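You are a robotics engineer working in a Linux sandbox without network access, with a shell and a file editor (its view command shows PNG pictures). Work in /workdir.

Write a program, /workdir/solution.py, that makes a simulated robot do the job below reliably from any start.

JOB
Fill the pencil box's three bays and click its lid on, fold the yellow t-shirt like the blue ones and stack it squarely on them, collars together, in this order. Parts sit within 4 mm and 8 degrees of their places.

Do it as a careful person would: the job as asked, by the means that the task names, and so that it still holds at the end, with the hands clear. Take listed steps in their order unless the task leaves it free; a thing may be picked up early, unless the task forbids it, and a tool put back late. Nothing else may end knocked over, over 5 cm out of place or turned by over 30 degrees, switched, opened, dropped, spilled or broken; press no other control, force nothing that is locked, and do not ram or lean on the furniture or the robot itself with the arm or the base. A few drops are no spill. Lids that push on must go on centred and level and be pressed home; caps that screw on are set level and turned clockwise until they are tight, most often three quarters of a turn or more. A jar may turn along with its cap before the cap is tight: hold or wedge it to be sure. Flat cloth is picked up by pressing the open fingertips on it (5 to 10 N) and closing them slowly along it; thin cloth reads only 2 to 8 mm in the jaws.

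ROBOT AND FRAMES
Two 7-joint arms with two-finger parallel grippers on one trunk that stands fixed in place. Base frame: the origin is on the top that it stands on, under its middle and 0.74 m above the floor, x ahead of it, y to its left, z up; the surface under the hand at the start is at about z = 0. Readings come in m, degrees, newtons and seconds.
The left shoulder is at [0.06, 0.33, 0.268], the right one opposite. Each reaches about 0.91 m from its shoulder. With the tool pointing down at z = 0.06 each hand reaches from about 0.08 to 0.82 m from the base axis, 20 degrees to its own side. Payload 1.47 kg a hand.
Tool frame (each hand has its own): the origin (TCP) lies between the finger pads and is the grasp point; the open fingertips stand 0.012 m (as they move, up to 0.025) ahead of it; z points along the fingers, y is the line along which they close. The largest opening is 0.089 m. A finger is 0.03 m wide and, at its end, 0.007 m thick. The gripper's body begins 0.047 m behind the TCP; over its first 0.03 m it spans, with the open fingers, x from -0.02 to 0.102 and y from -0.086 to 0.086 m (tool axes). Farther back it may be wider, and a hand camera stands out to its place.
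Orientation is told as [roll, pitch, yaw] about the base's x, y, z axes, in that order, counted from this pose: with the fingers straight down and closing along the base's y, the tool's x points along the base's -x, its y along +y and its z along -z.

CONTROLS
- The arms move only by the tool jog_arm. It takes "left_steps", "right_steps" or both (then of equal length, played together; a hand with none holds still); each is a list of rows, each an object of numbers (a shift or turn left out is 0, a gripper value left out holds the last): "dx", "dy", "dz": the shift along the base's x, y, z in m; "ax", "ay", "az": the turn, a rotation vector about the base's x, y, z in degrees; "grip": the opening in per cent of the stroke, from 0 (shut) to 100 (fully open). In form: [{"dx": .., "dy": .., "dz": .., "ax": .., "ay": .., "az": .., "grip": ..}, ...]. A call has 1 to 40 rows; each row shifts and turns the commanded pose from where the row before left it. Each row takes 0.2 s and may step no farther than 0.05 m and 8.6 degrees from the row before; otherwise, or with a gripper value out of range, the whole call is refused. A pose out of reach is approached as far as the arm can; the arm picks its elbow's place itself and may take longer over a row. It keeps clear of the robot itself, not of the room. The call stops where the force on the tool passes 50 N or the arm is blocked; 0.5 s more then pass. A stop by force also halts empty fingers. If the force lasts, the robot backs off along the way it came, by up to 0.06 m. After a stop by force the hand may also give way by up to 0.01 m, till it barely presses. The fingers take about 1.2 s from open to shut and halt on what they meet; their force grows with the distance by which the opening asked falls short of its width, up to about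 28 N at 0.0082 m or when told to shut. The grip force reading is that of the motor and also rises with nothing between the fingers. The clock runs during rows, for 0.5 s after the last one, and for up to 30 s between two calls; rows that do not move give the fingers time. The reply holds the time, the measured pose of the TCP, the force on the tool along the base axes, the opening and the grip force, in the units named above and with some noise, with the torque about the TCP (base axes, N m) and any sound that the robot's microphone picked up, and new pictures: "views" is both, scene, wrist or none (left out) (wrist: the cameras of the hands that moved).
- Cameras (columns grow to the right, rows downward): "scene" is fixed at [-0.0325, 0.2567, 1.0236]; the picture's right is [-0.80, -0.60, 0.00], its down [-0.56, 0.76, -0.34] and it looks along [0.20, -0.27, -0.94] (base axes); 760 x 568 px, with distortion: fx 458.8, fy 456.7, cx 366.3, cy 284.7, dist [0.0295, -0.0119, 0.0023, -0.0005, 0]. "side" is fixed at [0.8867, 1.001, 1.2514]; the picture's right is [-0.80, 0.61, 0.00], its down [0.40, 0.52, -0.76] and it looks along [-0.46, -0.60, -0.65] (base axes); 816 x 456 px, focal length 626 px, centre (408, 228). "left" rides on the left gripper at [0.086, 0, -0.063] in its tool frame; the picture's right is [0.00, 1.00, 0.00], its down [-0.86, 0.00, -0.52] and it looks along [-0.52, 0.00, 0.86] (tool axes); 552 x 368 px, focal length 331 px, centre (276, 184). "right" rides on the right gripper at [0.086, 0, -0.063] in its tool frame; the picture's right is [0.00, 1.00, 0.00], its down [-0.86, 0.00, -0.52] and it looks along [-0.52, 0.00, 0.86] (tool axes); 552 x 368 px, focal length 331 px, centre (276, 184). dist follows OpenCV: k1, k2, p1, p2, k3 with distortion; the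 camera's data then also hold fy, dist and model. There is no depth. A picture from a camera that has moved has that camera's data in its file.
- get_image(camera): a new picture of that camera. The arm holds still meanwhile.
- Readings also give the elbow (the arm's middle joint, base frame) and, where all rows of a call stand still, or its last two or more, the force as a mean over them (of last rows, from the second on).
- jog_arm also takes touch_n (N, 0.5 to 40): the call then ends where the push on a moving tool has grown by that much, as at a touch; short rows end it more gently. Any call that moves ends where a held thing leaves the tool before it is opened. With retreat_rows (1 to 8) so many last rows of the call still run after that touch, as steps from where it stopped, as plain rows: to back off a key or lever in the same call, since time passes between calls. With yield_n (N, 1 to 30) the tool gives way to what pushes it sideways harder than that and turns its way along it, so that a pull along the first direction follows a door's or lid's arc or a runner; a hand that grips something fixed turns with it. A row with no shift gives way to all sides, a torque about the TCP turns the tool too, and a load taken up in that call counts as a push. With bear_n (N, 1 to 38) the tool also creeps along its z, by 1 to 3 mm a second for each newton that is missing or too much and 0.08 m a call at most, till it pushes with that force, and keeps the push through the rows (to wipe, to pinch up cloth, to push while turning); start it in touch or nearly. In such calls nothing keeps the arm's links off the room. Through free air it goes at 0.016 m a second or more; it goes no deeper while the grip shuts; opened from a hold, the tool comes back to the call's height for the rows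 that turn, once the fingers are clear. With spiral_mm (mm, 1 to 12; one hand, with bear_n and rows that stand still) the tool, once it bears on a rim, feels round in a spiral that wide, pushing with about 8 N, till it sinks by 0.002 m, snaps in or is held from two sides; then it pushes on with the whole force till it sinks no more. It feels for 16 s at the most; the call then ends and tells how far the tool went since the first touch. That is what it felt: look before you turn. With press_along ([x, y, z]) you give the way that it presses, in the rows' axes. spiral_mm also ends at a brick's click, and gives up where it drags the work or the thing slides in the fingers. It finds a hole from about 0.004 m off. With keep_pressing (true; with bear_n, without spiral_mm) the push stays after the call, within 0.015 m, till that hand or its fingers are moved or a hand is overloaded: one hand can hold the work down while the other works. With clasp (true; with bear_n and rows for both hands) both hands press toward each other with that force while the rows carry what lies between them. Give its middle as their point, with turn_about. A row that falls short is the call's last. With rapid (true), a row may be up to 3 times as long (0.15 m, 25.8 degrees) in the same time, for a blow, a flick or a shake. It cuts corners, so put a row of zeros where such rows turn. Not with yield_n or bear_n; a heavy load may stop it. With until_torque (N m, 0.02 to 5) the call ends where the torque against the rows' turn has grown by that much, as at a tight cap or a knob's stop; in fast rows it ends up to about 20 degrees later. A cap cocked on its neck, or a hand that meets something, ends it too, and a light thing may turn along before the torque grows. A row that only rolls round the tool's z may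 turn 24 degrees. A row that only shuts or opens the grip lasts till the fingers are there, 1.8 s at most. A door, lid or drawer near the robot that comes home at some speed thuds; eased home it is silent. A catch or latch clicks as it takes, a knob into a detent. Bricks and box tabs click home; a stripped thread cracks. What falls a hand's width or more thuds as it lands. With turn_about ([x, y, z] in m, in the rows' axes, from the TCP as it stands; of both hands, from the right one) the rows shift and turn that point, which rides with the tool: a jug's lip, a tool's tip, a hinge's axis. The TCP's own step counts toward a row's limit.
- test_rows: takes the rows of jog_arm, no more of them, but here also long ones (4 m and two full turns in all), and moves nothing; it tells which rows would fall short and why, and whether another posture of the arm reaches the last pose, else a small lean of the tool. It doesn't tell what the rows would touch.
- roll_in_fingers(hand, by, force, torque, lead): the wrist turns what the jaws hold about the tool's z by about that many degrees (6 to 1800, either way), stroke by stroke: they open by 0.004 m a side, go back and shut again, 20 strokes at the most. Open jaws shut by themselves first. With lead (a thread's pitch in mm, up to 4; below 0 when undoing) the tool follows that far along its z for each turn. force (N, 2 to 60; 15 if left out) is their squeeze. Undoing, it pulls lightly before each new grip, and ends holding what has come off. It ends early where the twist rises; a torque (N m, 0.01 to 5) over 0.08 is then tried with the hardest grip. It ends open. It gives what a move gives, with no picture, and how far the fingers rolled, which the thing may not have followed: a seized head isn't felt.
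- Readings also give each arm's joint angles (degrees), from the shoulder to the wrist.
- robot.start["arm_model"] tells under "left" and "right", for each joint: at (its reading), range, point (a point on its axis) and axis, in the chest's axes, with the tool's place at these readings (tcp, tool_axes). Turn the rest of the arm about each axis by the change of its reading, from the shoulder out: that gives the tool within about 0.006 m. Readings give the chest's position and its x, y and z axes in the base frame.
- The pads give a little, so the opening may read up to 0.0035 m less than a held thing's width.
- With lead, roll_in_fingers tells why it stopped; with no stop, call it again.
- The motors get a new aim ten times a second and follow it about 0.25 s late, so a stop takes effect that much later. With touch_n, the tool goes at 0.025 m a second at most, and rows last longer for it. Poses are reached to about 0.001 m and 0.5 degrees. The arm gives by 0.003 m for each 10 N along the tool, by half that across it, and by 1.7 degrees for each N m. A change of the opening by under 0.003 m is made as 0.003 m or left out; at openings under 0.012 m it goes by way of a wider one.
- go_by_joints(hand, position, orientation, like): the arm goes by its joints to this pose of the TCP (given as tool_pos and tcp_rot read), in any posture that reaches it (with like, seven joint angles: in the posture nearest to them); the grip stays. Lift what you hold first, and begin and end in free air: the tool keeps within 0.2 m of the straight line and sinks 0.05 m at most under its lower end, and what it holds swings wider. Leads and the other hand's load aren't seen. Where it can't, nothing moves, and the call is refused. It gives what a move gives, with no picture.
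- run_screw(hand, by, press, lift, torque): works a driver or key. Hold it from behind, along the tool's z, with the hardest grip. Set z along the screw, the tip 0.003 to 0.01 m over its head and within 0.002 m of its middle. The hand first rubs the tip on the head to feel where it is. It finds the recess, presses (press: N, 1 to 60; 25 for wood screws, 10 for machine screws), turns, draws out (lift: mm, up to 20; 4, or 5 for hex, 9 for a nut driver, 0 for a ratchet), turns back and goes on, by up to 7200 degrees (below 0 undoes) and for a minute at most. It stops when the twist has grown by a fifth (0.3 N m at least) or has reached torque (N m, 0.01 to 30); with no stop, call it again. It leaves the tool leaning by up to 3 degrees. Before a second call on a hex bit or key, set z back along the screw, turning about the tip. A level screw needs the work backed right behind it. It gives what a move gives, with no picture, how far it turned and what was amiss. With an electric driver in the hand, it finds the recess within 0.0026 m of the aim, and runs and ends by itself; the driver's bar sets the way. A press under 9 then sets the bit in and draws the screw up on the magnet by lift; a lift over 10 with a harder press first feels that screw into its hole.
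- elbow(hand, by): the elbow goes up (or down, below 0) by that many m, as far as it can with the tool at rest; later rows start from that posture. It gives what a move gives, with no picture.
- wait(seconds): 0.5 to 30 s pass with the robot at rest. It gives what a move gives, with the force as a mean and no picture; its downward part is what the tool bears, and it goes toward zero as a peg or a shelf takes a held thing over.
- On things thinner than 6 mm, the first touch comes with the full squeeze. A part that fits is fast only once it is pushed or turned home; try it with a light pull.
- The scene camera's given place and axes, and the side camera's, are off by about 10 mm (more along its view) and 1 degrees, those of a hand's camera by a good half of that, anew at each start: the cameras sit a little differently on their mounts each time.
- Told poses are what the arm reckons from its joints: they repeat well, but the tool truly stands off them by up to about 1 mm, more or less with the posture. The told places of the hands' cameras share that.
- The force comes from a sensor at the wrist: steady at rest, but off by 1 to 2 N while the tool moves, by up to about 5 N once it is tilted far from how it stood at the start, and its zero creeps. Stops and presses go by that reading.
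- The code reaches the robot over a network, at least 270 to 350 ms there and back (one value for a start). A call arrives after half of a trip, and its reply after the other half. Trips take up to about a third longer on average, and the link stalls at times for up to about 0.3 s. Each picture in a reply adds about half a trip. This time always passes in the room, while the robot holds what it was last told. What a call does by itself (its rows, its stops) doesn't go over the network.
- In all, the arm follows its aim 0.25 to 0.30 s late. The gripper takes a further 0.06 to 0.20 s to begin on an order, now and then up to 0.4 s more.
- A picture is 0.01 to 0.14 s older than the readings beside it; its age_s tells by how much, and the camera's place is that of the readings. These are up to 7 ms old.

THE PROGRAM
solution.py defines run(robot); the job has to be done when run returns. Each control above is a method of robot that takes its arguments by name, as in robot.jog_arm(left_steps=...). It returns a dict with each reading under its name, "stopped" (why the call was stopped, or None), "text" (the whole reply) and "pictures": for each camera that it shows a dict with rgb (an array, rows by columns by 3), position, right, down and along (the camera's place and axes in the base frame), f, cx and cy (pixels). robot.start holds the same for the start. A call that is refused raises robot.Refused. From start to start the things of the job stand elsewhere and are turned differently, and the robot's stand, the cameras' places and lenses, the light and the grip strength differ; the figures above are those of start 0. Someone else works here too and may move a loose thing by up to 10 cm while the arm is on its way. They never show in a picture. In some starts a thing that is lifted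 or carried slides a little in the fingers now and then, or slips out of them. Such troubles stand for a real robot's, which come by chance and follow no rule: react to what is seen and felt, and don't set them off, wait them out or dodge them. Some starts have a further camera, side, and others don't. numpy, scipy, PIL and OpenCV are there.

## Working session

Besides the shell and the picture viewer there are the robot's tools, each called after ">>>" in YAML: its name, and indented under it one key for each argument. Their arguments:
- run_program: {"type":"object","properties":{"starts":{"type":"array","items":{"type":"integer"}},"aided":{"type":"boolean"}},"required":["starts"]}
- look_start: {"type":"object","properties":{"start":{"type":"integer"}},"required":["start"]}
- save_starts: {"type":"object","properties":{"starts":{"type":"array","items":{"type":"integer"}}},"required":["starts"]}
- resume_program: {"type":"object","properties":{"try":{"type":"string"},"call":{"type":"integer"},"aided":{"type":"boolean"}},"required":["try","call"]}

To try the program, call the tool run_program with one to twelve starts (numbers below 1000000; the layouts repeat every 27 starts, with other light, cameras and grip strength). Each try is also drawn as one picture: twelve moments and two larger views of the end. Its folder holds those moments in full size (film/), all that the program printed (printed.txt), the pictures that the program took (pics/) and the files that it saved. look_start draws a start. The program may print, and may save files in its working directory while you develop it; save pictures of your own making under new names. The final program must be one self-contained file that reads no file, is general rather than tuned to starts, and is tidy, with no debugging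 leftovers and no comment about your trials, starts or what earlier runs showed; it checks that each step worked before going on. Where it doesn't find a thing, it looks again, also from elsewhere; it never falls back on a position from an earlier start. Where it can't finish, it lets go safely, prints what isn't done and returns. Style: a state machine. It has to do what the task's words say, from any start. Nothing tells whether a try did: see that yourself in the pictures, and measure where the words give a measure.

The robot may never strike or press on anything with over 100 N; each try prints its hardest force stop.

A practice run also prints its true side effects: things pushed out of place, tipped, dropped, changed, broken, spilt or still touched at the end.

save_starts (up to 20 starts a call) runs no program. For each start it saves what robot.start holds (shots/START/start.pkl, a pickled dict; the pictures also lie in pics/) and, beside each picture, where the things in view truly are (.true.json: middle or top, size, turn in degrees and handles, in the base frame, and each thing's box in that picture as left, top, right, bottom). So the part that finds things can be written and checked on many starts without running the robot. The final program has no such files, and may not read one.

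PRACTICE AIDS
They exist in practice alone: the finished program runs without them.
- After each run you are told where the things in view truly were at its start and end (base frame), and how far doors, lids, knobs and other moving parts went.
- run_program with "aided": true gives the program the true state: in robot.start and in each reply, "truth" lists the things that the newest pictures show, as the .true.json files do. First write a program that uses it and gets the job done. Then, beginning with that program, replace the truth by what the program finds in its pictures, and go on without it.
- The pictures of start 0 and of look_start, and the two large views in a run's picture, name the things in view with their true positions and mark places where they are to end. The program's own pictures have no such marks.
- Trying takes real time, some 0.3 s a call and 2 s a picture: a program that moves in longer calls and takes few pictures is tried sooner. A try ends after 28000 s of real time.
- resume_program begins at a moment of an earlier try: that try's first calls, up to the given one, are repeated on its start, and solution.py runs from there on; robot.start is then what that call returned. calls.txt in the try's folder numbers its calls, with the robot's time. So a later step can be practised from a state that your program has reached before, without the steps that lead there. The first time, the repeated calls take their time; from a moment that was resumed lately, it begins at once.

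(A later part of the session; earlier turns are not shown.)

```bash
cd /workdir && cat src/60_laundry.py exp/dev.py exp/cb.py exp/c4.py
```

```text
# ---------------------------------------------------------------- folding and stacking the yellow shirt

class Laundry:
    """Knows where the yellow shirt and the pile lie, and works on the shirt."""

    def __init__(self, rig, bench, heap):
        self.rig, self.bench, self.middle = rig, bench, heap
        self.pile = None
        mast = bench.into((0, 0))[0]
        self.roomy = 1 if mast < BENCH[1, 0] / 2 else -1
        away, back, angle = (0.585, 0.535, 188) if self.roomy > 0 else (-0.51, 0.55, -15)
        self.bed = Place(bench.out((mast + away, back)), bench.angle + np.radians(angle))
        column = rig.arms["right"].shoulder[:2]
        self.gate = Place(column * 0.46, angle_of(column) + np.pi / 2)
        self.frame = self.bed
        self.mark_heap()

    def mark_heap(self):
        self.rig.heaps["shirt"] = (at_height(self.middle, 0.0), at_height(self.middle, 0.03), 0.085)

    # looking

    def see(self, outline, distance, z=0.004):
        shape = Shape(look(self.rig, at_height(outline, z), distance), np.mean(outline, 0)[:2], z)
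        self.middle = shape.middle
        shirt(self.rig)
        return shape

    def see_spread(self):
        """Look at the spread shirt, and set its frame by the hem and the sides."""
        shape = self.see(self.frame.out(SHIRT * 1.04 - (0.01, 0)), 0.53)
        self.frame = shape.body(self.frame)
        return shape

    def look_at_pile(self, near):
        self.pile = find_pile(look(self.rig, ring(near, 0.17, PILE_HEIGHT), 0.36), near, 0.3)
        if self.pile:
            self.rig.heaps["pile"] = (*at_height(self.pile.out([(-0.06, 0), (0.06, 0)]), -0.1), 0.17)
        return self.pile

    # handling

    def together(self, plans, rows, **options):
        return self.rig.jog({plan.hand: rows for plan in plans}, **options)

    def reach(self, plans, opening, heights):
        """Bring the opened fingers down over the cloth, through these heights."""
        rig = self.rig
        rig.take_up(plans)
        self.together(plans, [grip_row(opening)])
        unhindered(rig.jog(rig.rows({plan.hand: [(plan.poses[1][0] + UP * z, plan.poses[1][1]) for z in heights] for plan in plans})))

    def carry(self, plans, first, last, step=0.048):
        reply = self.rig.jog(self.rig.rows({plan.hand: plan.poses[first:last] for plan in plans}, step), most=16)
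        unhindered(reply)

    def let_go(self, plans, opening):
        self.together(plans, [grip_row(opening)])
        self.withdraw(plans, 2)

    def withdraw(self, plans, count=1):
        for last in (count, 1, 1):
            if not self.rig.jog(self.rig.rows({plan.hand: plan.poses[-last:] for plan in plans}, 0.03))["stopped"]:
                return

    def rub(self, plans, force, first=3, last=-1):
        """Follow the plans' waypoints while bearing down."""
        rows = self.rig.rows({plan.hand: plan.poses[first:last] for plan in plans}, 0.03,
                             {plan.hand: plan.poses[1 if first == 3 else first - 1] for plan in plans})
        self.rig.jog({hand: [{}] + rows[hand] for hand in rows}, most=24, bear_n=force, press_along=[0, 0, -1])

    def pinch(self, plans, opening):
        self.reach(plans, opening, (0.016, 0.006, 0.002))
        self.together(plans, [{}, {}, grip_row(0.0)], bear_n=7, press_along=[0, 0, -1])
        if min(self.rig.width(plan.hand) for plan in plans) < 0.001:
            self.together(plans, [grip_row(opening)])
            self.carry(plans, 0, 1)
            raise Setback("a pinch took no cloth")

    def work(self, strokes, opening=0.03):
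        plans = plan_strokes(self.rig, strokes)
        self.pinch(plans, opening)
        self.carry(plans, 2, -2)
        self.let_go(plans, RELEASE)

    def slide(self, point, ridge, moves, height):
        """Press the open fingers on cloth and slide it through moves of (point, turn)."""
        plan, = plan_strokes(self.rig, [Stroke(point, ridge, [(to, height, turn, None) for to, turn in moves], 0.8, height=height)])
        self.reach([plan], WIDE_OPEN, (0.02, 0.003, -0.008))
        self.rub([plan], 4)
        self.withdraw([plan])

    # the steps

    def fetch(self):
        """Drag the heap to the middle of the bed, turned so that each hand has one of its ends."""
        shape = self.see(ring(self.middle, 0.14), 0.38, 0.03)
        via, goal, turn = ((0.282, 0.133), (0.26, 0), -0.87) if self.roomy > 0 else ((0.21, -0.02), (0.33, 0.09), 0.0)
        via, goal = self.bed.out([via, goal])
        plans = plan_strokes(self.rig, [Stroke(shape.middle, self.bench.angle + 0.35, [(via, 0.03, 0.0, UPRIGHT), (goal, 0.03, turn, UPRIGHT)],
                                               1.5, height=0.03, hover=0.11)])
        self.reach(plans, 0.06, (0.02, 0.0))
        self.together(plans, [grip_row(0.0)])
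        self.carry(plans, 3, -1, 0.03)
        self.let_go(plans, 0.06)
        self.middle = goal
        self.mark_heap()

    def spread(self):
        shape = self.see(ring(self.middle, 0.16), 0.38)
        ends = max(product(shape.corners(), repeat=2), key=lambda pair: np.linalg.norm(pair[0].xy - pair[1].xy))
        ends = sorted(ends, key=lambda end: self.bed.into(end.xy)[1])
        self.work([spreading(end, side, self.bed) for end, side in zip(ends, (-1, 1))], 0.027)
        del self.rig.heaps["shirt"]
        self.frame = self.bed

    def hem_corner(self, shape, side):
        return shape.tip(self.frame, (-1, side)) + (0.018, -side * 0.021)

    def open_flap(self, shape, top):
        fold = shape.tip(self.frame, (1, 0), (0.3, 0), 0.07)[0]
        self.work(hem_lift(self.frame, [self.hem_corner(shape, side) for side in (1, -1)], fold, self.bed, top))
        self.frame = self.bed

    def cuff_corner(self, shape, side):
        cuff = shape.tip(self.frame, (0.25, side), CUFF * (1, side), 0.13)
        cloth = self.frame.into(shape.points)
        return cuff + unit(cloth[np.linalg.norm(cloth - cuff, axis=1) < 0.03].mean(0) - cuff) * 0.022

    def fold_side(self, points):
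        log('SIDE', points)
        self.work([side_fold(self.frame, point) for point in points], 0.027)

    def fold_half(self, single):
        frame = self.frame
        shape = self.see(frame.out(list(product((-0.02, 0.45), (-0.12, 0.12)))), 0.45, 0.008)
        frame = shape.aligned(frame, sum(shape.flank(frame, side, 0.03, 0.15) for side in (1, -1)) / 2)
        length = shape.collar(frame)[:, 0].mean()
        if single:
            points, line = [(shape.tip(frame, (1, 0), (length - 0.02, 0), 0)[0] - 0.018, 0)], length - 0.237
        else:
            points, line = [shape.tip(frame, (1, side * 1.4)) - (0.018, side * 0.014) for side in (1, -1)], length / 2 - 0.005
        log('HALF', length, points, line, [[shape.flank(frame, side, a, a + 0.1).round(3) for a in (0, 0.1, 0.2, 0.3)] for side in (1, -1)])
        self.work([half_fold(frame, point, line) for point in points], 0.03)
        self.frame = Place(frame.out((line - 0.11, 0)), frame.angle + np.pi)

    def see_packet(self, z):
        """Look at the folded shirt. Its frame is now at its middle, headed toward the collar. Gives its size."""
        shape = self.see(ring(self.frame.xy, 0.165), 0.36, z + 0.012)
        angle = self.frame.angle + wrap(rectangle(shape.points)[0].angle - self.frame.angle, np.pi / 2)
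        self.frame, size = extents(shape.points, angle)
        log('PACKET', self.frame, size, shape.area / size.prod())
        return size

    def line_up(self):
        """Slide the folded shirt to where the way onto the pile begins."""
        self.length = self.see_packet(0.0)[0]
        lane, distance = (self.pile, 0.28) if self.roomy > 0 else (self.gate, 0.24)
        goal = Place(lane.out((distance, 0)), lane.angle)
        turn = wrap(goal.angle - self.frame.angle)
        log('LINE', goal.into(self.frame.xy), np.degrees(turn))
        if abs(turn) < 0.1 and np.linalg.norm(goal.xy - self.frame.xy) < 0.025:
            return True
        at = (-0.03, 0)
        self.slide(self.frame.out(at), self.frame.angle, [(goal.out(at), turn)], 0.01)
        self.frame = goal

    def stack(self):
        length = self.length
        frame, pile = self.frame, self.pile
        turn, back = wrap(pile.angle - frame.angle), heading(pile.angle)
        held = 0.037 - length / 2
        way = [(frame.out((held, 0)), 0.06, 0.0, heading(frame.angle) * 0.3)]
        if self.roomy > 0:
            way += [(pile.out((x, 0)), z, turn, back * 0.5) for x, z in ((0.15, 0.11), (0.0, 0.11))]
        else:
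            bend = (self.gate.out((-0.1, 0)) + pile.out((0.17, 0))) / 2
            way += [(self.gate.out((0.02, 0)), 0.1, 0.0, heading(frame.angle) * 0.3), (bend, 0.12, turn / 2, heading(frame.angle) * 0.3)]
            way += [(pile.out((0.1, -0.015)), 0.12, turn, back * 0.4), (pile.out((0, 0)), 0.11, turn, back * 0.5)]
        way += [(pile.out((held - dx, 0)), PILE_HEIGHT + dz, turn, back * 0.5) for dx, dz in ((0.018, 0.018), (0.018 + TRAIL, 0.022))]
        plans = plan_strokes(self.rig, [Stroke(frame.out((held - 0.02, 0)), frame.angle + np.pi / 2, way, 0.0)])
        self.reach(plans, 0.05, (0.03, 0.015, 0.008))
        dx, dy = heading(frame.angle) * 0.02 / 3
        self.together(plans, [{}, {}] + [dict(grip_row(opening), dx=dx, dy=dy) for opening in (0.035, 0.02, 0.0)],
                      bear_n=7, press_along=[0, 0, -1])
        self.carry(plans, 3, -2, 0.035)
        self.let_go(plans, 0.04)
        self.frame = pile

    def square_up(self):
        self.slide(self.frame.xy, self.frame.angle + np.pi / 2, [(self.pile.xy, wrap(self.pile.angle - self.frame.angle))], PILE_HEIGHT + 0.008)

import time, pickle, os, sys, builtins
_T0=time.time()
_LOG=sys.stdout if 'START' in os.environ else open('log.txt','w',buffering=1)
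def log(*a): builtins.print(*a,file=_LOG)
START=int(os.environ['START']) if 'START' in os.environ else int(os.getcwd().split('start')[-1].split('_')[0])
if 'View' not in globals():
    class View:
        def __init__(s,p): s.p=p
_call=Rig.call
_n=[0]
def _logged(self,control,**a):
    t=time.time(); _n[0]+=1
    try: r=_call(self,control,**a)
    except Setback as e:
        log('  #%d'%_n[0],e); raise
    hs=[h for h in HANDS if a.get('hand')==h or h+'_steps' in a]
    log('  #%d %s real %.1f (%.0f) t=%s'%(_n[0],control,time.time()-t,time.time()-_T0,r.get('time_s')),(r.get('stopped') or '')[:90],*[(h[0],r[h+'_tool_pos'],r[h+'_wrist_force'],r[h+'_gripper_width']) for h in hs if h+'_tool_pos' in r],*[(k,r[k]) for k in r if 'sound' in k or 'heard' in k or 'short' in k],'CLICK'*('click' in r['text']),'THUD'*('thud' in r['text']))
    if 'START' not in os.environ:
        with open('calls.pkl','ab') as f: pickle.dump((control,a,{k:v for k,v in r.items() if k!='pictures'}),f)
    return r
Rig.call=_logged
def setup(robot):
    if 'arm_model' not in robot.start:
        log('no arm model'); robot.start['arm_model']=pickle.load(open('/workdir/shots/0/start.pkl','rb'))['arm_model']
    rig=Rig(robot)
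    sys.path.insert(0,'/workdir/tools'); import cam
    th=cam.truth(START%27)
    lid=th['pencil box lid']; a=np.radians(lid['yaw'])
    table=Place(Place(lid['centre'],a).out((0,-0.05)),a)
    u,v=heading(a),heading(a+np.pi/2)
    rig.walls=[(u,u@table.out((-0.37,0))),(-v,-v@table.out((0,0.54)))]
    return rig,table,th
def shirt(rig):
    for t in rig.now.get('truth',[]):
        if t['name']=='yellow t-shirt':
            log('    shirt',{k:t[k] for k in t if k not in('name','corners','box')}); return t

NAMES={'eraser':'school eraser','glue stick':'small glue stick','highlighter':'flat highlighter','lid':'pencil box lid'}
def tplace(rig,name):
    for t in rig.now.get('truth',[]):
        if t['name']==name: return Place(t['centre'],np.radians(t['yaw'])),t
    return None,None
def diff(a,b):
    return a and b and (b.into(a.xy)*1e3).round(1).tolist()+[round(float(np.degrees(wrap(a.angle-b.angle,np.pi))),1)]
def audit(rig,what,item,a,b,*more):
    if what=='over':
        if 'truth' not in rig.now: return
        rig.picture(a); T,t=tplace(rig,NAMES[item.name]); B=tplace(rig,'pencil box')[0] or getattr(audit,'box',None)
        log('AUDIT over',item.name,diff(T,B and bay_of(item,B)),t and (t['tilt'],t['foot_top_z'])); return
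    T,t=tplace(rig,NAMES[item.name] if item else 'pencil box')
    if not item and T: audit.box=T
    log('AUDIT',what,item and item.name,'new',diff(a,T),'old',diff(b,T),'new-old',diff(a,b),t and t['foot_top_z'],*[np.round(m,1).tolist() for m in more])
def guarded(f):
    def run(robot):
        try: f(robot)
        except Exception:
            import traceback; log(traceback.format_exc())
    return run
MOCK='START' in os.environ
_ps=plan_strokes
def plan_strokes(rig,strokes,hands=HANDS):
    plans=_ps(rig,strokes,hands)
    log('PLANS',[(p.hand[0],round(float(p.cost),1),[int(np.degrees(np.arccos(min(1,-a[2,2])))) for _,a in p.poses[2:-1]]) for p in plans]); return plans
def survey(robot):
    rig=Rig(robot); scene=View(robot.start['pictures']['scene'])
    board=find_board(scene); bench=find_bench([scene],Place(board.out((-0.2,-0.27)),board.angle))
    A=np.radians(135 if wrap(bench.angle)>0 else -135); u=bench.into((0,0))[0]
    bench=Place(-turn2(A)@[0.39+round((u-0.39)/0.05)*0.05,0.365 if A>0 else 0.265],A)
    u,v=heading(bench.angle),heading(bench.angle+np.pi/2)
    rig.walls=[(u,u@bench.out((-0.165,0))),(-v,-v@bench.out((0,0.81))),(-u,-u@bench.out((1.33,0)))]
    for h in HANDS: rig.mountings[h]=fit_fingers([View(robot.start['pictures'][h])])[0]
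    L=Laundry(rig,bench,scene.blobs('shirt',0.03,step=0.004)[0].mean(0))
    return rig,bench,L
def centred(L):
    shape=L.see_spread(); F=L.frame
    tips=[shape.tip(F,(1,0.1*s),COLLAR*(1,s),0.05) for s in (1,-1)]; log('COLLAR',tips,'area',shape.area,'cuffs',[shape.tip(F,(0.25,s),CUFF*(1,s),0.13) for s in (1,-1)])
    ok=min(t[0] for t in tips)>0.41
    if ok: L.frame=Place(F.xy,F.angle+angle_of(tips[0]+tips[1]))
    return shape,ok
def tr(f):
    try: return f()
    except Setback as e:
        log('SETBACK',e); return f()

_carry=Laundry.carry
def carry(self,plans,first,last,step=0.048):
    reply = self.rig.jog(self.rig.rows({plan.hand: plan.poses[first:last] for plan in plans}, step), most=16, views='both')
    unhindered(reply)
Laundry.carry=carry
np.set_printoptions(precision=3,suppress=True,legacy='1.25')
@guarded
def run(robot):
    rig,bench,L=survey(robot); k=ORDER.index(START) if START in ORDER else 0
    global RELEASE,TRAIL; RELEASE=(0.018,0.03)[k%2]; TRAIL=(0,0.04)[k//2%2]
    L.look_at_pile(bench.out((0.97,0.195))); log('PILE',L.pile,[(t['centre'],t['yaw']) for t in rig.now.get('truth',[]) if 'folded' in t['name']])
    tr(L.fetch); tr(L.spread)
    shape,ok=centred(L)
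    for n in (0,1):
        F=L.frame; fold=shape.tip(F,(1,0),(0.3,0),0.07)[0]; V=(0.38,0.42,0.46)[(k+n)%3]; log('FLAP',k,V,L.bed.into(F.xy),np.degrees(wrap(F.angle-L.bed.angle)),'fold',fold)
        if ok: break
        try: L.open_flap(shape,V)
        except Setback as e: log('SETBACK',e)
        shape,ok=centred(L)
    def again(): return L.see(L.frame.out(SHIRT*1.04-(0.01,0)),0.53)
    for side in (1,-1):
        if side<0:
            shape=again(); L.frame=shape.aligned(L.frame,shape.flank(L.frame,-1,0.02,0.1)+0.155)
        if k in (1,3,8,10):
            tr(lambda:L.fold_side([L.cuff_corner(shape,side)])); shape=again()
            tr(lambda:L.fold_side([L.hem_corner(shape,side)]))
        else: tr(lambda:L.fold_side([L.hem_corner(shape,side),L.cuff_corner(shape,side)]))
    try: L.fold_half(k in (2,3,4,6,7,8,11))
    except Setback as e: log('SETBACK',e); L.fold_half(True)
    for n in range(3):
        if tr(L.line_up): break
    tr(L.stack)
    L.see_packet(PILE_HEIGHT); log('ONPILE',L.pile.into(L.frame.xy),np.degrees(wrap(L.frame.angle-L.pile.angle)))
ORDER=[1,2,4,7,5,6,0,3,8,12,13,26]
```

```bash
cd /workdir && cat src/30_room.py src/32_box.py src/34_items.py exp/p1.py
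```

```text
# ---------------------------------------------------------------- the room

# The top of the bench, anticlockwise, in a frame at its front left corner. Walls run along its back and left side.
BENCH = np.array([(0, 0), (1.2, 0), (1.2, 0.8), (-0.165, 0.8), (-0.165, 0.15), (0, 0.15)])


def outline_points(corners, spacing):
    """Points along a closed anticlockwise outline, and the outward normal at each."""
    points, normals = [], []
    for a, b in zip(corners, np.roll(corners, -1, 0)):
        count = max(int(np.linalg.norm(b - a) / spacing), 1)
        points.append(a + np.outer((np.arange(count) + 0.5) / count, b - a))
        normals.append(np.tile(turn2(-np.pi / 2) @ unit(b - a), (count, 1)))
    return np.concatenate(points), np.concatenate(normals)


def find_board(view, near=None):
    """The board of the school things, headed toward the robot: the wooden square that the lid lies by."""
    if near is None:
        lids = [points for points in view.blobs("teal", 0.02, step=0.004) if 150 < len(points) < 1200]
        if not lids:
            return None
        near = lids[0].mean(0)
    points = grid_points(Place(near, 0), 0.3, 0.002)
    wood = view.sample(view.mask("wood"), at_height(points, BOARD_HEIGHT)) > 0.5
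    wood = cv2.morphologyEx(wood.astype(np.uint8), cv2.MORPH_OPEN, disc(1))
    count, labels = cv2.connectedComponents(cv2.dilate(wood, disc(8)))
    if count < 2:
        return None
    points = points[labels * wood == 1 + np.argmax(np.bincount((labels * wood).ravel())[1:])]
    place, size = rectangle(points, 0.2)
    if not (0.15 < size[0] < 0.2 and size[1] > 0.08):
        return None
    short = max(BOARD_SIZE - size[1], 0) / 2 * np.sign(place.into(near)[1])
    middle = place.out((0, short))
    return Place(middle, angle_of(-middle) + wrap(place.angle - angle_of(-middle), np.pi / 2))


def find_bench(views, guess):
    """The place near the guess at which the bench's outline lies on steps from bright to dark."""
    step, search = 0.004, 30
    points, normals = outline_points(BENCH, 0.012)
    middle = (BENCH.min(0) + BENCH.max(0)) / 2
    half = np.round(np.ptp(BENCH, axis=0) / 2 / step + search + 4) * step
    inside, outside = (np.round((points + normals * s - middle + half) / step).astype(int) for s in (-0.005, 0.005))
    best = (-np.inf, guess)
    for angle in guess.angle + np.radians(np.arange(-10, 10.1, 0.5)):
        frame = Place(guess.out(middle), angle)
        grid = at_height(grid_points(frame, half, step), 0.0)
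        score = np.zeros((2 * search + 1,) * 2)
        for view in views:
            gray = view.sample(view.gray, grid)
            gray = np.log(np.where(cv2.erode(gray, disc(1)) > 0, gray, np.nan))
            windows = np.lib.stride_tricks.sliding_window_view(gray, score.shape)
            bright, dark = (windows[at[:, 1] - search, at[:, 0] - search] for at in (inside, outside))
            score += np.nansum(np.clip(bright - dark, -0.1, 0.2), 0)
        row, column = np.unravel_index(np.argmax(score), score.shape)
        if score.max() > best[0]:
            best = score.max(), Place(frame.out((np.array([column, row]) - search) * step - middle), angle)
    return best[1]


# ---------------------------------------------------------------- the pencil box, and the hand cameras' true mounting

# The outline of the right open finger as the hand camera sees it, in the tool frame.
FINGER = np.array([(0.0147, 0.051, 0.012), (0.0147, 0.045, 0.012), (-0.015, 0.045, 0.012), (-0.015, 0.045, -0.015)])
MOUNTING_SPREAD = np.array([0.007] * 3 + [0.005] * 3)


def bay_corners(bay):
    x0, y0, x1, y1 = bay
    return np.array([(x0, y0), (x1, y0), (x1, y1), (x0, y1)])


def box_edges(view, box):
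    """The inner edges of the rims as pairs of pixels, each with its darker side on its left."""
    corners = view.project(at_height(box.out([bay_corners(bay) for bay in BAYS.values()]), RIM_HEIGHT))
    return np.stack([corners, np.roll(corners, -1, 1)], 2).reshape(-1, 2, 2)


def finger_edges(mounting):
    camera = dict(zip(("right", "down", "along"), CAMERA_AXES.T), position=CAMERA_PLACE, f=330.8, cx=276, cy=184, rgb=None)
    corners = View(camera, mounting).project([FINGER, FINGER[::-1] * [1, -1, 1]])
    return np.stack([corners[:, :-1], corners[:, 1:]], 2).reshape(-1, 2, 2)


def edge_normals(edges):
    along = edges[:, 1] - edges[:, 0]
    return along @ [[0, 1], [-1, 0]] / np.linalg.norm(along, axis=1, keepdims=True)


def trace(view, edges, reach):
    """Where the picture steps from dark to bright within reach of the edges: edge numbers and pixels."""
    counts = (np.linalg.norm(edges[:, 1] - edges[:, 0], axis=1) / 3).astype(int) + 1
    which = np.repeat(np.arange(len(edges)), counts)
    share = np.concatenate([np.linspace(0.15, 0.85, count) for count in counts])[:, None]
    starts, normals = edges[which, 0] * (1 - share) + edges[which, 1] * share, edge_normals(edges)[which]
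    offsets = np.arange(-reach - 2, reach + 2.01, 0.125)
    pixels = starts[:, None] + normals[:, None] * offsets[:, None]
    values = ndimage.map_coordinates(view.gray, [pixels[..., 1], pixels[..., 0]], order=1, cval=np.nan)
    slope = np.nan_to_num(ndimage.gaussian_filter1d(values, 5, axis=1, order=1))[:, 16:-16]
    peak = slope.argmax(1)
    found = (slope.max(1) > 0.002) & (peak > 0) & (peak < slope.shape[1] - 1)
    return which[found], pixels[found, peak[found] + 16]


def off_edges(edges, which, pixels):
    return ((pixels - edges[which, 0]) * edge_normals(edges)[which]).sum(1)


def trace_box(view, box, reach):
    which, pixels = trace(view, box_edges(view, box), reach)
    seen = picture_margin(pixels) > -10
    return which[seen], pixels[seen]


def fit_box(view, box):
    """The box's place from its rims, starting at a rough one, and the share of each rim edge that fits."""
    for reach in (4, 2.5, 2):
        traced = trace_box(view, box, reach)
        if len(traced[0]) < 30:
            return box, np.zeros(12)
        fit = optimize.least_squares(lambda p: off_edges(box_edges(view, Place(p, p[2])), *traced), [*box.xy, box.angle],
                                     loss="cauchy", f_scale=0.6, x_scale=[0.001, 0.001, 0.01])
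        box = Place(fit.x, fit.x[2])
    edges = box_edges(view, box)
    wanted = np.linalg.norm(edges[:, 1] - edges[:, 0], axis=1) / 3 + 0.5
    return box, np.bincount(traced[0][np.abs(fit.fun) < 1.3], minlength=12) / wanted


def find_box(view, near, within):
    """The pencil box, found by the pattern of its bright rims; None if it doesn't show."""
    step = 0.0015
    points = grid_points(Place(near, 0), within + 0.08, step)
    gray = view.sample(view.gray, at_height(points, RIM_HEIGHT))
    gray = cv2.GaussianBlur(np.log(np.where(gray > 0, gray, 1) + 0.1), (0, 0), 0.7)
    lines = np.minimum(cv2.morphologyEx(gray, cv2.MORPH_TOPHAT, disc(3)), 0.3)
    patch = grid_points(Place((0, 0), 0), 0.08, step)
    inner = (slice(len(patch) // 2, -(len(patch) // 2)),) * 2
    spread = np.sqrt(cv2.blur(lines ** 2, patch.shape[:2]) - cv2.blur(lines, patch.shape[:2]) ** 2 + 1e-4)[inner]
    found = []
    for angle in np.radians(np.arange(0, 180, 3)):
        local = Place((0, 0), angle).into(patch)
        rims = (np.abs(local) < BOX_HALF).all(-1)
        for bay in BAYS.values():
            rims &= ~((local > bay[:2]) & (local < bay[2:])).all(-1)
        rims = cv2.GaussianBlur(rims.astype(np.float32), (0, 0), 0.9)
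        match = cv2.matchTemplate(lines, (rims - rims.mean()) / rims.std() / rims.size, cv2.TM_CCORR) / spread
        found.append((match.max(), Place(points[inner].reshape(-1, 2)[match.argmax()], angle)))
    score, box = max(found, key=lambda entry: entry[0])
    box, shares = max((fit_box(view, Place(box.xy, box.angle + turn)) for turn in (0, np.pi)), key=lambda f: f[1].sum())
    find_box.info = score, shares
    return box if score > 0.3 and np.median(shares) > 0.6 else None


def fit_fingers(views):
    """The mounting of a hand camera as far as its view of the open fingers tells it, and the fingers' traced edges."""
    mounting = np.zeros(6)
    for reach in (45, 20, 8, 3):
        traced = [np.concatenate(part) for part in zip(*(trace(view, finger_edges(mounting), reach) for view in views))]
        mounting = optimize.least_squares(lambda m: np.r_[off_edges(finger_edges(m), *traced), 8 * m / MOUNTING_SPREAD],
                                          mounting, loss="soft_l1", f_scale=reach / 6, x_scale=0.01).x
    return mounting, traced


def find_mounting(views, near):
    """How a hand camera truly sits, so that its fingers and the box near a point fit all its pictures.

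    Gives the mounting and the number of pictures that agree with it."""
    mounting, fingers = fit_fingers(views)
    views = [View(view.picture, mounting) for view in views]
    seen = [(view, box) for view in views if (box := find_box(view, near, 0.05))]
    if not seen:
        return mounting, 0
    rims = [(view.picture, trace_box(view, box, 2)) for view, box in seen]

    def rim_misses(p):
        return [off_edges(box_edges(View(picture, p[:6]), Place(p[6:], p[8])), *traced) for picture, traced in rims]

    def misses(p):
        return np.concatenate([off_edges(finger_edges(p[:6]), *fingers), *rim_misses(p), 3 * p[:6] / MOUNTING_SPREAD])

    fit = optimize.least_squares(misses, np.r_[mounting, seen[0][1].xy, seen[0][1].angle], loss="soft_l1", x_scale=0.01).x
    find_mounting.info = fingers, rims, fit
    return fit[:6], sum(np.percentile(np.abs(miss), 80) < 2.5 for miss in rim_misses(fit))


# ---------------------------------------------------------------- finding the school things

def end_contrast(view, item, band, z):
    """How well the item's plain ends stand out from the ground beside them, if its coloured band lies at this place."""
    score = 0.0
    for x in item.ends:
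        patches = [grid_points(Place(band.out((x - np.mean(item.band), y)), band.angle), 0.002, 0.001)
                   for y in (0, 0.015, -0.015)]
        end, *sides = (np.log(view.sample(view.balanced, at_height(patch, z)).mean((0, 1)) + 0.05) for patch in patches)
        score += np.linalg.norm(sides - end, axis=1).min()
    return score


def locate(view, item, near, within, ground):
    """The place of an item near a point, or None. ground gives the height of what it lies on at a point."""
    step = 0.0004 if within < 0.15 else 0.0015
    band = np.array([(x, y * item.width / 2, z) for x in item.band for y in (-1, 1) for z in (0, item.height)])
    z = ground(near) + item.height * 0.75
    for points in view.blobs(item.colour, z, near, within, step):
        if not 0.4 < len(points) * step ** 2 / np.ptp(item.band) / item.width < 3.2:
            continue
        angle = rectangle(points)[0].angle
        fits = []
        for turn in np.radians([0, 90, 180, 270]):
            seen, size = extents(points, angle + turn)
            place = Place(seen.xy, seen.angle)
            for _ in range(3):
                corners = at_height(place.out(band[:, :2]), band[:, 2] + ground(place.xy))
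                expected, expected_size = extents(view.on_plane(view.project(corners), z), place.angle, 0)
                place = Place(place.xy + seen.xy - expected.xy, place.angle)
            misfit = np.abs(size - expected_size).max()
            fits.append((end_contrast(view, item, seen, z) - 25 * misfit, misfit, place))
        _, misfit, place = max(fits, key=lambda fit: fit[0])
        locate.info = misfit
        if misfit < 0.004 + 0.012 * view.position[2] + 0.03 * item.length:
            return place
    return None


def box_outline(box):
    return at_height(LID.footprint(box), RIM_HEIGHT)


def bay_of(item, box):
    if item is LID:
        return box
    return Place(box.out(bay_corners(BAYS[item.name]).mean(0)), box.angle)


def same_place(first, second, distance, degrees):
    return (np.linalg.norm(first.xy - second.xy) < distance
            and abs(wrap(first.angle - second.angle, np.pi)) < np.radians(degrees))
@guarded
def run(robot):
    rig=Rig(robot); scene=View(robot.start['pictures']['scene'])
    board=find_board(scene); bench=find_bench([scene],Place(board.out((-0.2,-0.27)),board.angle))
    u,v=heading(bench.angle),heading(bench.angle+np.pi/2)
    rig.walls=[(u,u@bench.out((-0.165,0))),(-v,-v@bench.out((0,0.8))),(-u,-u@bench.out((1.33,0)))]
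    c=scene.blobs('shirt',0.03,step=0.004)[0].mean(0); rig.heaps['shirt']=(at_height(c,0),at_height(c,0.03),0.09)
    for h in HANDS: rig.mountings[h]=fit_fingers([View(robot.start['pictures'][h])])[0]
    desk=Desk(rig,bench,board); log(desk.note(scene))
    view=look(rig,ring(board.out((0,-.05)),0.2),0.45)
    desk.board=find_board(view,board.xy) or board; log(board,desk.board,desk.note(view))
    if not desk.box: desk.search('box')
    for h in HANDS: desk.calibrate(h); log('MOUNT',h,(rig.mountings[h]*1e3).round(1),desk.hands)
    for item in ITEMS+[LID]:
        if item is LID: log('MISPLACED',[i.name for i in desk.misplaced()])
        for attempt in range(3):
            try:
                if item.name not in desk.places: desk.search(item.name)
                hand=desk.put_on_box(item)
                if hand:
                    log('TOP',item.name,hand,desk.press(hand,0.029,30) if item is LID else desk.feel_top(hand,item.height+0.016)); break
                log('ASIDE',item.name)
            except Setback as e:
                log('SETBACK',e)
                for h in HANDS:
                    if 0.005<rig.width(h) and rig.now[h+'_grasp_force']>8:
                        desk.feel_down(h,tip_height(rig.pose(h)),3,0.004); rig.grip(h,rig.width(h)+0.008)
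                    if tip_height(rig.pose(h))<0.08: rig.shift(h,UP*(0.085-tip_height(rig.pose(h))))
    look(rig,box_outline(desk.box),0.2,slant=heading(desk.box.angle-np.pi/2)*0.8)
```

```bash
cd /workdir && cat src/40_desk.py; cat tools/stage.py tools/looks.py tools/mock2.py tools/mock.py tools/lg.sh tools/env.py
```

```text
# ---------------------------------------------------------------- filling and closing the pencil box

def holding_pose(item, xy, side, lean, bottom):
    """The tool's pose when it holds an item by the middle, with the item's underside at the height bottom."""
    drawn_back = np.interp(item.span, [0.035, 0.05, 0.065, 0.089], [-0.001, 0.001, 0.004, 0.011])
    return tip_pose(at_height(xy, bottom + item.grip_height - drawn_back), side, (heading(side) * lean).T)


class Desk:
    """Knows where the school things lie, and moves them."""
    HOVER = 0.075

    def __init__(self, rig, bench, board):
        self.rig, self.bench, self.board = rig, bench, board
        self.box = None
        self.places = {}
        self.hands = []

    def ground(self, xy):
        if self.box and (np.abs(self.box.into(xy)) < BOX_HALF).all():
            return FLOOR_HEIGHT
        return BOARD_HEIGHT if np.abs(self.board.into(xy)).max() < BOARD_SIZE / 2 else 0.0

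    # looking

    def note(self, view, within=0.45):
        """Remember all that a wide picture shows, and give the names."""
        found = {item.name: locate(view, item, self.board.xy, within, self.ground) for item in ITEMS + [LID]}
        found = {name: place for name, place in found.items() if place}
        self.places.update(found)
        box = find_box(view, self.board.xy, 0.34) if "dist" not in view.picture else None
        self.box = box or self.box
        return list(found) + ["box"] * bool(box)

    def search(self, name):
        """Look over the bench from one place after another till the thing shows."""
        for offset in ((0, -0.05), (0, -0.18), (0, 0.16), (-0.16, 0), (0.18, -0.05), (0.3, 0.2)):
            try:
                if name in self.note(look(self.rig, ring(self.board.out(offset), 0.2), 0.45)):
                    return
            except Refusal:
                continue
        if name not in self.note(self.rig.picture("scene"), 0.8):
            raise Setback("the %s is nowhere to be seen" % name)

    def calibrate(self, hand):
        """Find how the hand's camera sits. Only hands for which that works out handle the school things."""
        views, radial = [], angle_of(self.box.xy - self.rig.arms[hand].shoulder[:2])
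        for distance, slant, side in ((0.34, 0, -1.6), (0.25, 0.3, -0.5), (0.25, -0.3, 0.6), (0.2, 0, 1.6)):
            try:
                views.append(look(self.rig, box_outline(self.box), distance, [hand],
                                  slant=heading(radial + np.pi / 2) * slant, side=radial + np.pi + side))
            except Refusal:
                continue
        self.rig.mountings[hand], agreeing = find_mounting(views or [self.rig.picture(hand)], self.box.xy)
        if agreeing >= 3:
            self.hands.append(hand)

    def close_look(self, hand, item):
        for attempt in range(2):
            old = self.places[item.name]
            view = look(self.rig, at_height(item.footprint(old), item.height), 0.17 + 0.3 * item.length, [hand])
            place = locate(view, item, old.xy, 0.13, self.ground)
            if not place:
                self.search(item.name)
                continue
            self.places[item.name] = place
            if np.linalg.norm(place.xy - old.xy) < 0.025:
                return place
        raise Setback("no clear view of the %s" % item.name)

    def look_at_box(self, hand):
        for attempt in range(3):
            old = self.box
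            view = look(self.rig, box_outline(old), 0.2, [hand])
            box = find_box(view, old.xy, 0.04)
            if not box:
                self.search("box")
                continue
            self.box = box
            if np.linalg.norm(box.xy - old.xy) < 0.025:
                return view
        raise Setback("no clear view of the pencil box")

    # planning

    def plan_move(self, hand, item, target):
        """A way to take an item from where it lies to a place. The tags hold the camera's side and the tool's lean."""
        source = self.places[item.name]
        flips, leans = (g.ravel() for g in np.meshgrid([0, np.pi], np.linspace(-1, 1, 7) * item.most_lean))
        sides = source.angle + item.turn + flips
        spots = source.xy - (heading(sides) * leans).T * 0.1
        first = (*holding_pose(item, spots, sides, leans, self.HOVER), 12 * np.abs(leans), np.column_stack([sides, leans]))

        def beside_target(pose, tag):
            turned, across = (g.ravel() for g in np.meshgrid(target.angle + item.turn + np.array([0, np.pi]), [0.085, -0.085]))
            spots = target.out(np.column_stack([0 * across, across]))
            return (*holding_pose(item, spots, turned, tag[1], self.HOVER), 0.1 * np.abs(wrap(turned - tag[0])),
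                    np.column_stack([turned, np.full(4, tag[1])]))

        def over(place, bottom, back=0.0):
            return lambda pose, tag: (*holding_pose(item, place.xy - heading(tag[0]) * tag[1] * back, tag[:1], tag[1], bottom),
                                      np.zeros(1), tag[None])

        stages = [over(source, 0.0), over(source, self.HOVER, 0.1), beside_target,
                  over(target, 0.04), over(target, 0.005), over(target, self.HOVER)]
        self.rig.cargo = item.length / 2
        plan = self.rig.plan(hand, first, stages)
        if not plan or plan.cost > 2.5:
            plan = self.rig.plan(hand, first, stages, width=40, wild=60) or plan
        self.rig.cargo = 0.0
        return plan

    def best_hand(self, item, target):
        plans = [plan for hand in self.hands if (plan := self.plan_move(hand, item, target))]
        return min(plans, key=lambda plan: plan.cost).hand if plans else None

    def free_places(self, item):
        """Bare, level places for an item, nearest to the box first."""
        spots = grid_points(Place(self.box.xy, self.bench.angle), 0.4, 0.025).reshape(-1, 2)
        along, back = self.bench.into(spots).T
        room = [along, back, BENCH[2, 1] - back, np.linalg.norm(np.maximum(np.abs(self.board.into(spots)) - BOARD_SIZE / 2, 0), axis=1)]
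        others = [(LID, self.box)] + [(other, self.places[other.name]) for other in ITEMS + [LID]
                                      if other.name != item.name and other.name in self.places]
        room += [segment_distance(spots, *place.out([(-other.length / 2, 0), (other.length / 2, 0)])) - other.width / 2
                 for other, place in others]
        room += [segment_distance(at_height(spots, 0.05), a, b) - radius - 0.06
                 for a, b, radius in self.rig.posts() + list(self.rig.heaps.values())]
        spots = spots[np.min(room, 0) > item.length / 2 + 0.02]
        spots = spots[np.argsort(np.linalg.norm(spots - self.box.xy, axis=1))]
        return [Place(spot, self.box.angle) for spot in spots[:60:5]]

    # handling

    def feel_down(self, hand, depth, force=3.0, step=0.0015):
        """Lower the hand till it touches. Gives how far it sank before the touch."""
        height = self.rig.pose(hand)[0][2]
        self.rig.shift(hand, -UP * depth, step, touch_n=force)
        return height - self.rig.pose(hand)[0][2]

    def feel_top(self, hand, highest):
        """The height of what lies under the shut fingertips; they come back up afterwards."""
        rig, start = self.rig, self.rig.pose(hand)
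        rig.grip(hand, 0.0)
        rig.shift(hand, UP * (highest + 0.003 - tip_height(rig.pose(hand))))
        self.feel_down(hand, highest - 0.008)
        top = tip_height(rig.pose(hand))
        rig.follow(hand, [start])
        return top

    def lies_level(self, item):
        place = self.places[item.name]
        grounds = [self.ground(point) for point in outline_points(item.footprint(place), 0.005)[0]]
        return FLOOR_HEIGHT not in grounds and max(grounds) == self.ground(place.xy)

    def check_held(self, hand, item):
        if not -0.005 < self.rig.width(hand) - item.span < 0.0035:
            raise Setback("the %s is not properly in the fingers" % item.name)

    def pick(self, plan, item, level):
        rig, hand, place = self.rig, plan.hand, self.places[item.name]
        rig.stand_clear(other_hand(hand), plan.postures)
        rig.travel(plan)
        rig.settle_on(hand, plan.poses[0])
        again = locate(rig.picture(hand), item, place.xy, 0.13, self.ground)
        audit(rig, "hover", item, again, place)
        if not again or np.linalg.norm(again.xy - place.xy) > (0.004 if level else 0.012):
            raise Setback("the %s is no longer where it was" % item.name)
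        bottom = self.ground(place.xy) if level else max(self.feel_top(hand, item.height + 0.03) - item.height - 0.002, 0)
        rig.grip(hand, item.span + (0.008 if level else 0.012))
        drop = item.height - item.grip_height + 0.012
        above = plan.poses[1][0] + UP * (bottom + drop), plan.poses[1][1]
        rig.settle_on(hand, above)
        if self.feel_down(hand, drop, 4.0, 0.003) < drop - (0.002 if level else 0.004):
            raise Setback("something is in the way of the fingers at the %s" % item.name)
        rig.jog({hand: [grip_row(item.span - 0.001), grip_row(0.0), {}]})
        self.check_held(hand, item)
        rig.follow(hand, [above, plan.poses[2]], 0.02)
        unhindered(rig.follow(hand, [plan.poses[3]], 0.035))
        self.check_held(hand, item)

    def lay_aside(self, item, level):
        """Put an item on a bare place, from which it can be taken squarely."""
        for item, target in product([item, *item.awkward_grips()], self.free_places(item)):
            hand = self.best_hand(item, target)
            if hand:
                break
        else:
            raise Setback("no hand can take the %s" % item.name)
        self.close_look(hand, item)
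        plan = self.plan_move(hand, item, target)
        if not plan:
            raise Setback("no way to move the %s" % item.name)
        self.pick(plan, item, level)
        self.rig.follow(hand, [plan.poses[4]])
        self.feel_down(hand, 0.046, 3.0, 0.002)
        self.places[item.name] = target
        self.let_go(plan, item)

    def let_go(self, plan, item):
        self.rig.jog({plan.hand: [{"dz": 0.0007}, grip_row(item.span + 0.006), {}]})
        self.rig.follow(plan.hand, [plan.poses[-1]], 0.02)

    def lower_into_box(self, plan, item):
        """Lower the held item past the box's rims, feeling round a little where it catches on them."""
        rig, hand, planned = self.rig, plan.hand, bay_of(item, self.box)
        rig.settle_on(hand, plan.poses[3])
        box, shares = fit_box(rig.picture(hand), self.box)
        audit(rig, "aim", None, box, self.box, shares)
        if np.sort(shares)[-4] < 0.6 or not same_place(box, self.box, 0.004, 2):
            return False
        position, axes = plan.poses[5]
        position = position + UP * (RIM_HEIGHT + 0.003 - 0.005)
        rig.follow(hand, [plan.poses[4]])
        if item is LID:
            rig.settle_on(hand, (position + UP * 0.012, axes))
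            if self.feel_down(hand, 0.012) < 0.0105:
                return False
        for offset in ((0, 0), (1.6, 0), (-1.6, 0), (0, 1.2), (0, -1.2), (3.4, 0), (-3.4, 0)):
            rig.settle_on(hand, (position + at_height(planned.out(np.array(offset) / 1000) - planned.xy, 0.0), axes))
            if offset == (0, 0):
                audit(rig, "over", item, hand, self.box)
            self.check_held(hand, item)
            if self.feel_down(hand, 0.0135, 3.0, 0.001) > 0.0052:
                return True
            rig.shift(hand, UP * (position[2] - rig.pose(hand)[0][2]))
        return False

    def put_on_box(self, item):
        """Take an item to its place in or on the box and let go of it there. Gives the hand."""
        hand = self.best_hand(item, bay_of(item, self.box))
        if hand:
            self.look_at_box(hand)
            self.close_look(hand, item)
        if not hand or not self.lies_level(item):
            self.lay_aside(item, self.lies_level(item))
            return None
        plan = self.plan_move(hand, item, bay_of(item, self.box))
        if not plan:
            raise Setback("no way to move the %s" % item.name)
        self.pick(plan, item, True)
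        if not self.lower_into_box(plan, item):
            self.rig.follow(hand, [plan.poses[k] for k in (6, 3, 2)])
            raise Setback("the %s did not go into its place" % item.name)
        self.places[item.name] = bay_of(item, self.box)
        self.let_go(plan, item)
        return hand

    def press(self, hand, top, force):
        """Press with shut fingertips on what lies under them. Gives the height it ends at and whether it clicked."""
        rig, start = self.rig, self.rig.pose(hand)
        rig.grip(hand, 0.0)
        rig.shift(hand, UP * (top + 0.014 - tip_height(rig.pose(hand))))
        self.feel_down(hand, 0.02, 3.0, 0.002)
        heard = rig.now["text"] + rig.jog({hand: [{}] * 10}, bear_n=force, press_along=[0, 0, -1])["text"]
        rig.shift(hand, UP * (top + 0.008 - tip_height(rig.pose(hand))))
        self.feel_down(hand, 0.014, 2.0, 0.001)
        height = tip_height(rig.pose(hand))
        rig.follow(hand, [start])
        return height, "click" in heard

    def misplaced(self):
        """The items that a look from above doesn't show in their bays."""
        view = self.look_at_box(self.hands[0])
        places = {item: locate(view, item, self.box.xy, 0.1, self.ground) for item in ITEMS}
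        self.places.update({item.name: place for item, place in places.items() if place})
        for item, place in places.items():
            audit(self.rig, "in", item, place, bay_of(item, self.box))
        return [item for item, place in places.items() if not (place and same_place(place, bay_of(item, self.box), 0.0035, 7))]
"""stage.py out size cols run 'TAG:index:half:z,...' starts : the picture taken just before the log line TAG"""
import sys,re; sys.path.insert(0,'/workdir/tools')
from shots import *
out,size,cols,run,tags=sys.argv[1],int(sys.argv[2]),int(sys.argv[3]),sys.argv[4],sys.argv[5].split(',')
ims=[]
for s in sys.argv[6:]:
    d=f'/workdir/runs/{run}_start{s}'; S=shots(d); C=calls(d); hand=[a['camera'] in('left','right') for c,a,r in C if c=='get_image']
    marks=[];n=-1;g=0
    for l in open(d+'/log.txt'):
        if 'get_image real' in l: n+=hand[g]; g+=1
        elif re.match('[A-Z]+',l): marks.append((l.split()[0],n))
    a=np.radians(135 if truth(int(s)%27)['pencil box lid']['yaw']>0 else -135)
    for t in tags:
        tag,i,half,z=t.split(':')
        try: f,p,T=S[[n for m,n in marks if m==tag][int(i)]]; y=T['yellow t-shirt']
        except (IndexError,KeyError): ims.append(np.zeros((size,size,3),np.uint8)); continue
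        c=np.mean(y['corners'],0)[:2]*0.5+0.5*np.array(y['centre'][:2])
        im,px=plan_view(p,c,a,float(half),size,float(z))
        cv2.putText(im,'%s %s top %.3f'%(s,os.path.basename(f)[:5],y['top_z']),(2,12),0,.45,(0,0,255),1); ims.append(im)
tile(ims,cols,out)
import sys,glob,os,cv2,numpy as np
sys.path.insert(0,'/workdir/tools')
from cam import *
# usage: looks.py out size half run starts... : orthophotos (table frame) of the single hand pictures, one row a start
out,size,half,run=sys.argv[1],int(sys.argv[2]),float(sys.argv[3]),sys.argv[4]
sel=eval(os.environ.get('SEL','slice(None)')); cols=int(os.environ.get('COLS',0))
rows=[]
for s in sys.argv[5:]:
    d=glob.glob(f'/workdir/runs/{run}_start{s}')[0]; ims=[]
    a=np.radians(truth(int(s)%27)['pencil box lid']['yaw'])
    for f in sorted(glob.glob(d+'/pics/*_left.png')+glob.glob(d+'/pics/*_right.png')):
        if os.path.exists(f.rsplit('_',1)[0]+'_scene.png'): continue
        p=loadpic(f); rgb=p['rgb'].astype(float)
        m=(rgb[...,2]<0.45*rgb[...,0])&(rgb[...,1]>0.68*rgb[...,0])&(rgb[...,0]>70)
        n,lab,st,cen=cv2.connectedComponentsWithStats(m.astype(np.uint8))
        if n<2 or st[1:,4].max()<1500: continue
        vv,uu=np.nonzero(lab==1+np.argmax(st[1:,4]))
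        ray=p['along']+np.outer((uu-p['cx'])/p['f'],p['right'])+np.outer((vv-p['cy'])/p['f'],p['down'])
        P=(p['position']-ray*p['position'][2]/ray[:,2:])[:,:2]
        R=np.array([[np.cos(a),-np.sin(a)],[np.sin(a),np.cos(a)]]); Q=P@R; c=(Q.min(0)+Q.max(0))/2
        X,Y=np.meshgrid(np.linspace(-half,half,size),np.linspace(half,-half,size))
        W=(np.stack([X,Y],-1)+c)@R.T
        uv=proj(p,np.dstack([W,0*X+0.005])).astype(np.float32)
        im=cv2.remap(p['rgb'],uv[...,0],uv[...,1],cv2.INTER_CUBIC)[:,:,::-1].copy()
        cv2.putText(im,s+':'+os.path.basename(f)[:5],(2,12),0,.45,(0,0,255),1); ims.append(im)
    rows.append(ims[sel])
if cols:
    al=sum(rows,[]); rows=[al[k:k+cols] for k in range(0,len(al),cols)]
n=max(map(len,rows)); z=np.zeros((size,size,3),np.uint8)
cv2.imwrite(out,np.vstack([np.hstack(r+[z]*(n-len(r))) for r in rows]))
"""Dry run of the cloth chain with drawn shapes."""
import sys,os,time,numpy as np
os.environ['OMP_NUM_THREADS']='1'
sys.path.insert(0,'/workdir/tools')
from mock import Mock
import cv2
for i in sys.argv[1:]:
    os.environ['START']=i; print('=====',i); t0=time.time()
    G={}; exec(open('/workdir/solution.py').read(),G); Place=G['Place']; L=G['Laundry']; st={'poly':None}
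    class V:
        def __init__(s,poly): s.poly=poly
        def mask(s,c): return None
        def sample(s,im,grid):
            o=grid[0,0,:2]; d=grid[0,1,0]-o[0]; m=np.zeros(grid.shape[:2],np.uint8); cv2.fillPoly(m,[((s.poly-o)/d).astype(np.int32)],1); return m
    def see(self,outline,distance,z=0.004):
        G['look'](self.rig,G['at_height'](outline,z),distance)
        who=sys._getframe(1).f_code.co_name
        if who=='fetch': poly=G['ring'](np.array(self.rig.now['truth'][[t['name'] for t in self.rig.now['truth']].index('yellow t-shirt')]['centre'][:2]),0.1)[:,:2]
        elif who=='spread': poly=Place(self.middle,self.bench.angle+np.radians(-50 if self.roomy>0 else 0)).out([(-.16,-.03),(-.09,-.1),(.02,-.11),(.09,0),(.125,.055),(.06,.11),(-.06,.06)])
        elif who=='fold_half': poly=self.frame.out([(0,-.09),(.415,-.09),(.437,-.05),(.437,.05),(.415,.09),(0,.09)])
        elif who=='see_packet': poly=self.frame.out([(-.11,-.09),(.11,-.09),(.11,.09),(-.11,.09)])
        else:
            P=G['SHIRT'].copy()
            if not st['poly']: P[:,0]=np.minimum(P[:,0],0.27)+0.04; st['poly']=1
            poly=self.frame.out(P)
        sh=G['Shape'](V(poly),poly.mean(0)); self.middle=sh.middle; return sh
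    L.see=see
    def lap(self,near):
        G['look'](self.rig,G['ring'](near,0.17,0.048),0.36); self.pile=Place(near,self.bench.angle+np.pi/2+float(os.environ.get('PA',0)))
    L.look_at_pile=lap
    G['run'](Mock(int(i)%27,G)); print('cpu',time.time()-t0)
"""Kinematic stand-in for the robot: checks that a script plans and runs."""
import sys,os,runpy,numpy as np
sys.path.insert(0,'/workdir/tools')
from cam import start,truth
from scipy.spatial.transform import Rotation
class Mock:
    class Refused(Exception): pass
    def __init__(s,i,G):
        s.start=start(i); s.start['truth']=list(truth(i).values()); s.G=G
        s.arms={h:G['Arm'](s.start['arm_model'][h],np.array(s.start['chest position'])) for h in('left','right')}
        s.q={h:np.radians(s.start[h+'_joint angles']) for h in s.arms}; s.w={h:.0888 for h in s.arms}; s.t=0
    def reply(s,stopped=None):
        r=dict(stopped=stopped,text='',time_s=round(s.t,1),truth=s.start['truth'],pictures=s.start['pictures'])
        for h,a in s.arms.items():
            p,R=a.pose(s.q[h][None])
            r[h+'_tool_pos']=p[0].round(4).tolist(); r[h+'_tcp_rot']=Rotation.from_matrix(R[0]@np.diag([-1.,1,-1])).as_euler('xyz',degrees=True).tolist()
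            r[h+'_joint angles']=np.degrees(s.q[h]).round(1).tolist(); r[h+'_gripper_width']=s.w[h]; r[h+'_wrist_force']=[0,0,0]
        return r
    def jog_arm(s,left_steps=None,right_steps=None,touch_n=None,**k):
        for h,rows in(('left',left_steps),('right',right_steps)):
            if not rows: continue
            a=s.arms[h];p,R=a.pose(s.q[h][None]);p,R=p[0],R[0]
            for r in rows:
                p=p+[r.get(x,0) for x in('dx','dy','dz')];R=Rotation.from_rotvec([r.get(x,0) for x in('ax','ay','az')],degrees=True).as_matrix()@R
                if touch_n: p[2]=max(p[2],0.022)
                q,m=a.solve(s.q[h][None],(p,R),5);s.q[h]=q[0];s.t+=.2
                if m[0]>.003: print('FALLS SHORT',p)
                if 'grip' in r: s.w[h]=max(.004,r['grip']*.000888)
        s.t+=.9
        return s.reply()
    def go_by_joints(s,hand,position,orientation,like):
        s.t+=1+np.abs(np.radians(like)-s.q[hand]).max(); s.q[hand]=np.radians(like); return s.reply()
    def get_image(s,camera): s.t+=.6; return s.reply()
    def test_rows(s,**k): return s.reply()
    def wait(s,seconds): s.t+=seconds; return s.reply()
if __name__=='__main__':
  for i in sys.argv[1:]:
    os.environ['START']=i; print('=====',i)
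    G=runpy.run_path('/workdir/solution.py')
    try: G['run'](Mock(int(i)%27,G))
    except G['Setback'] as e: print('SETBACK',e)
#!/bin/bash
r=$1; shift
for s in "$@"; do echo == $s; grep -v '^  #.*real [0-9.]* ([0-9]*) t=[0-9.None]*  ' /workdir/runs/${r}_start$s/log.txt | grep -v "shirt {" | grep -v "${X:-PLANS}" | grep -v '^    \|^  File\|^$\|^PILE (\|^During\|^Traceback' | sed -e 's/array//g' -e 's/\([0-9]\.[0-9][0-9][0-9]\)[0-9]*/\1/g' | cut -c1-190; done
import runpy,os,sys,time,numpy as np
os.environ.setdefault('START','1'); os.environ['OMP_NUM_THREADS']='1'
sys.path.insert(0,'/workdir/tools')
from mock import Mock
import cam
exec(open('/workdir/solution.py').read())
def world(i):
    global START
    START=i
    return setup(Mock(i%27,globals()))
def show(plans):
    return plans and [(p.hand[0],round(float(p.cost),1),[int(np.degrees(np.arccos(min(1,-a[2,2])))) for _,a in p.poses[2:-1]]) for p in plans]
np.set_printoptions(suppress=True,linewidth=200)
def world2(s):
    rig,T,th=world(s); A=np.radians(135 if T.angle>0 else -135); u=(T.xy@-heading(A))+0.2
    bench=Place(-turn2(A)@[0.39+round((u-0.39)/0.05)*0.05,0.365 if A>0 else 0.265],A)
    u,v=heading(bench.angle),heading(bench.angle+np.pi/2)
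    rig.walls=[(u,u@bench.out((-0.165,0))),(-v,-v@bench.out((0,0.81))),(-u,-u@bench.out((1.33,0)))]
    rig.now['truth']=list(th.values())
    return rig,bench,T,th
```

```bash
cd /workdir && rm -f view/a.png && python3 tools/stage.py view/a.png 300 6 019 HALF:0:0.24:0.008,PACKET:0:0.16:0.012,ONPILE:0:0.16:0.055 1 2 4 5 6 0 3 12 13 26; ls runs | tail -30
```

```text
018_start3
018_start4
018_start5
018_start6
018_start7
018_start8
019_start0
019_start1
019_start12
019_start13
019_start2
019_start26
019_start3
019_start4
019_start5
019_start6
019_start7
019_start8
020_start0
020_start1
020_start12
020_start13
020_start2
020_start26
020_start3
020_start4
020_start5
020_start6
020_start7
020_start8
```

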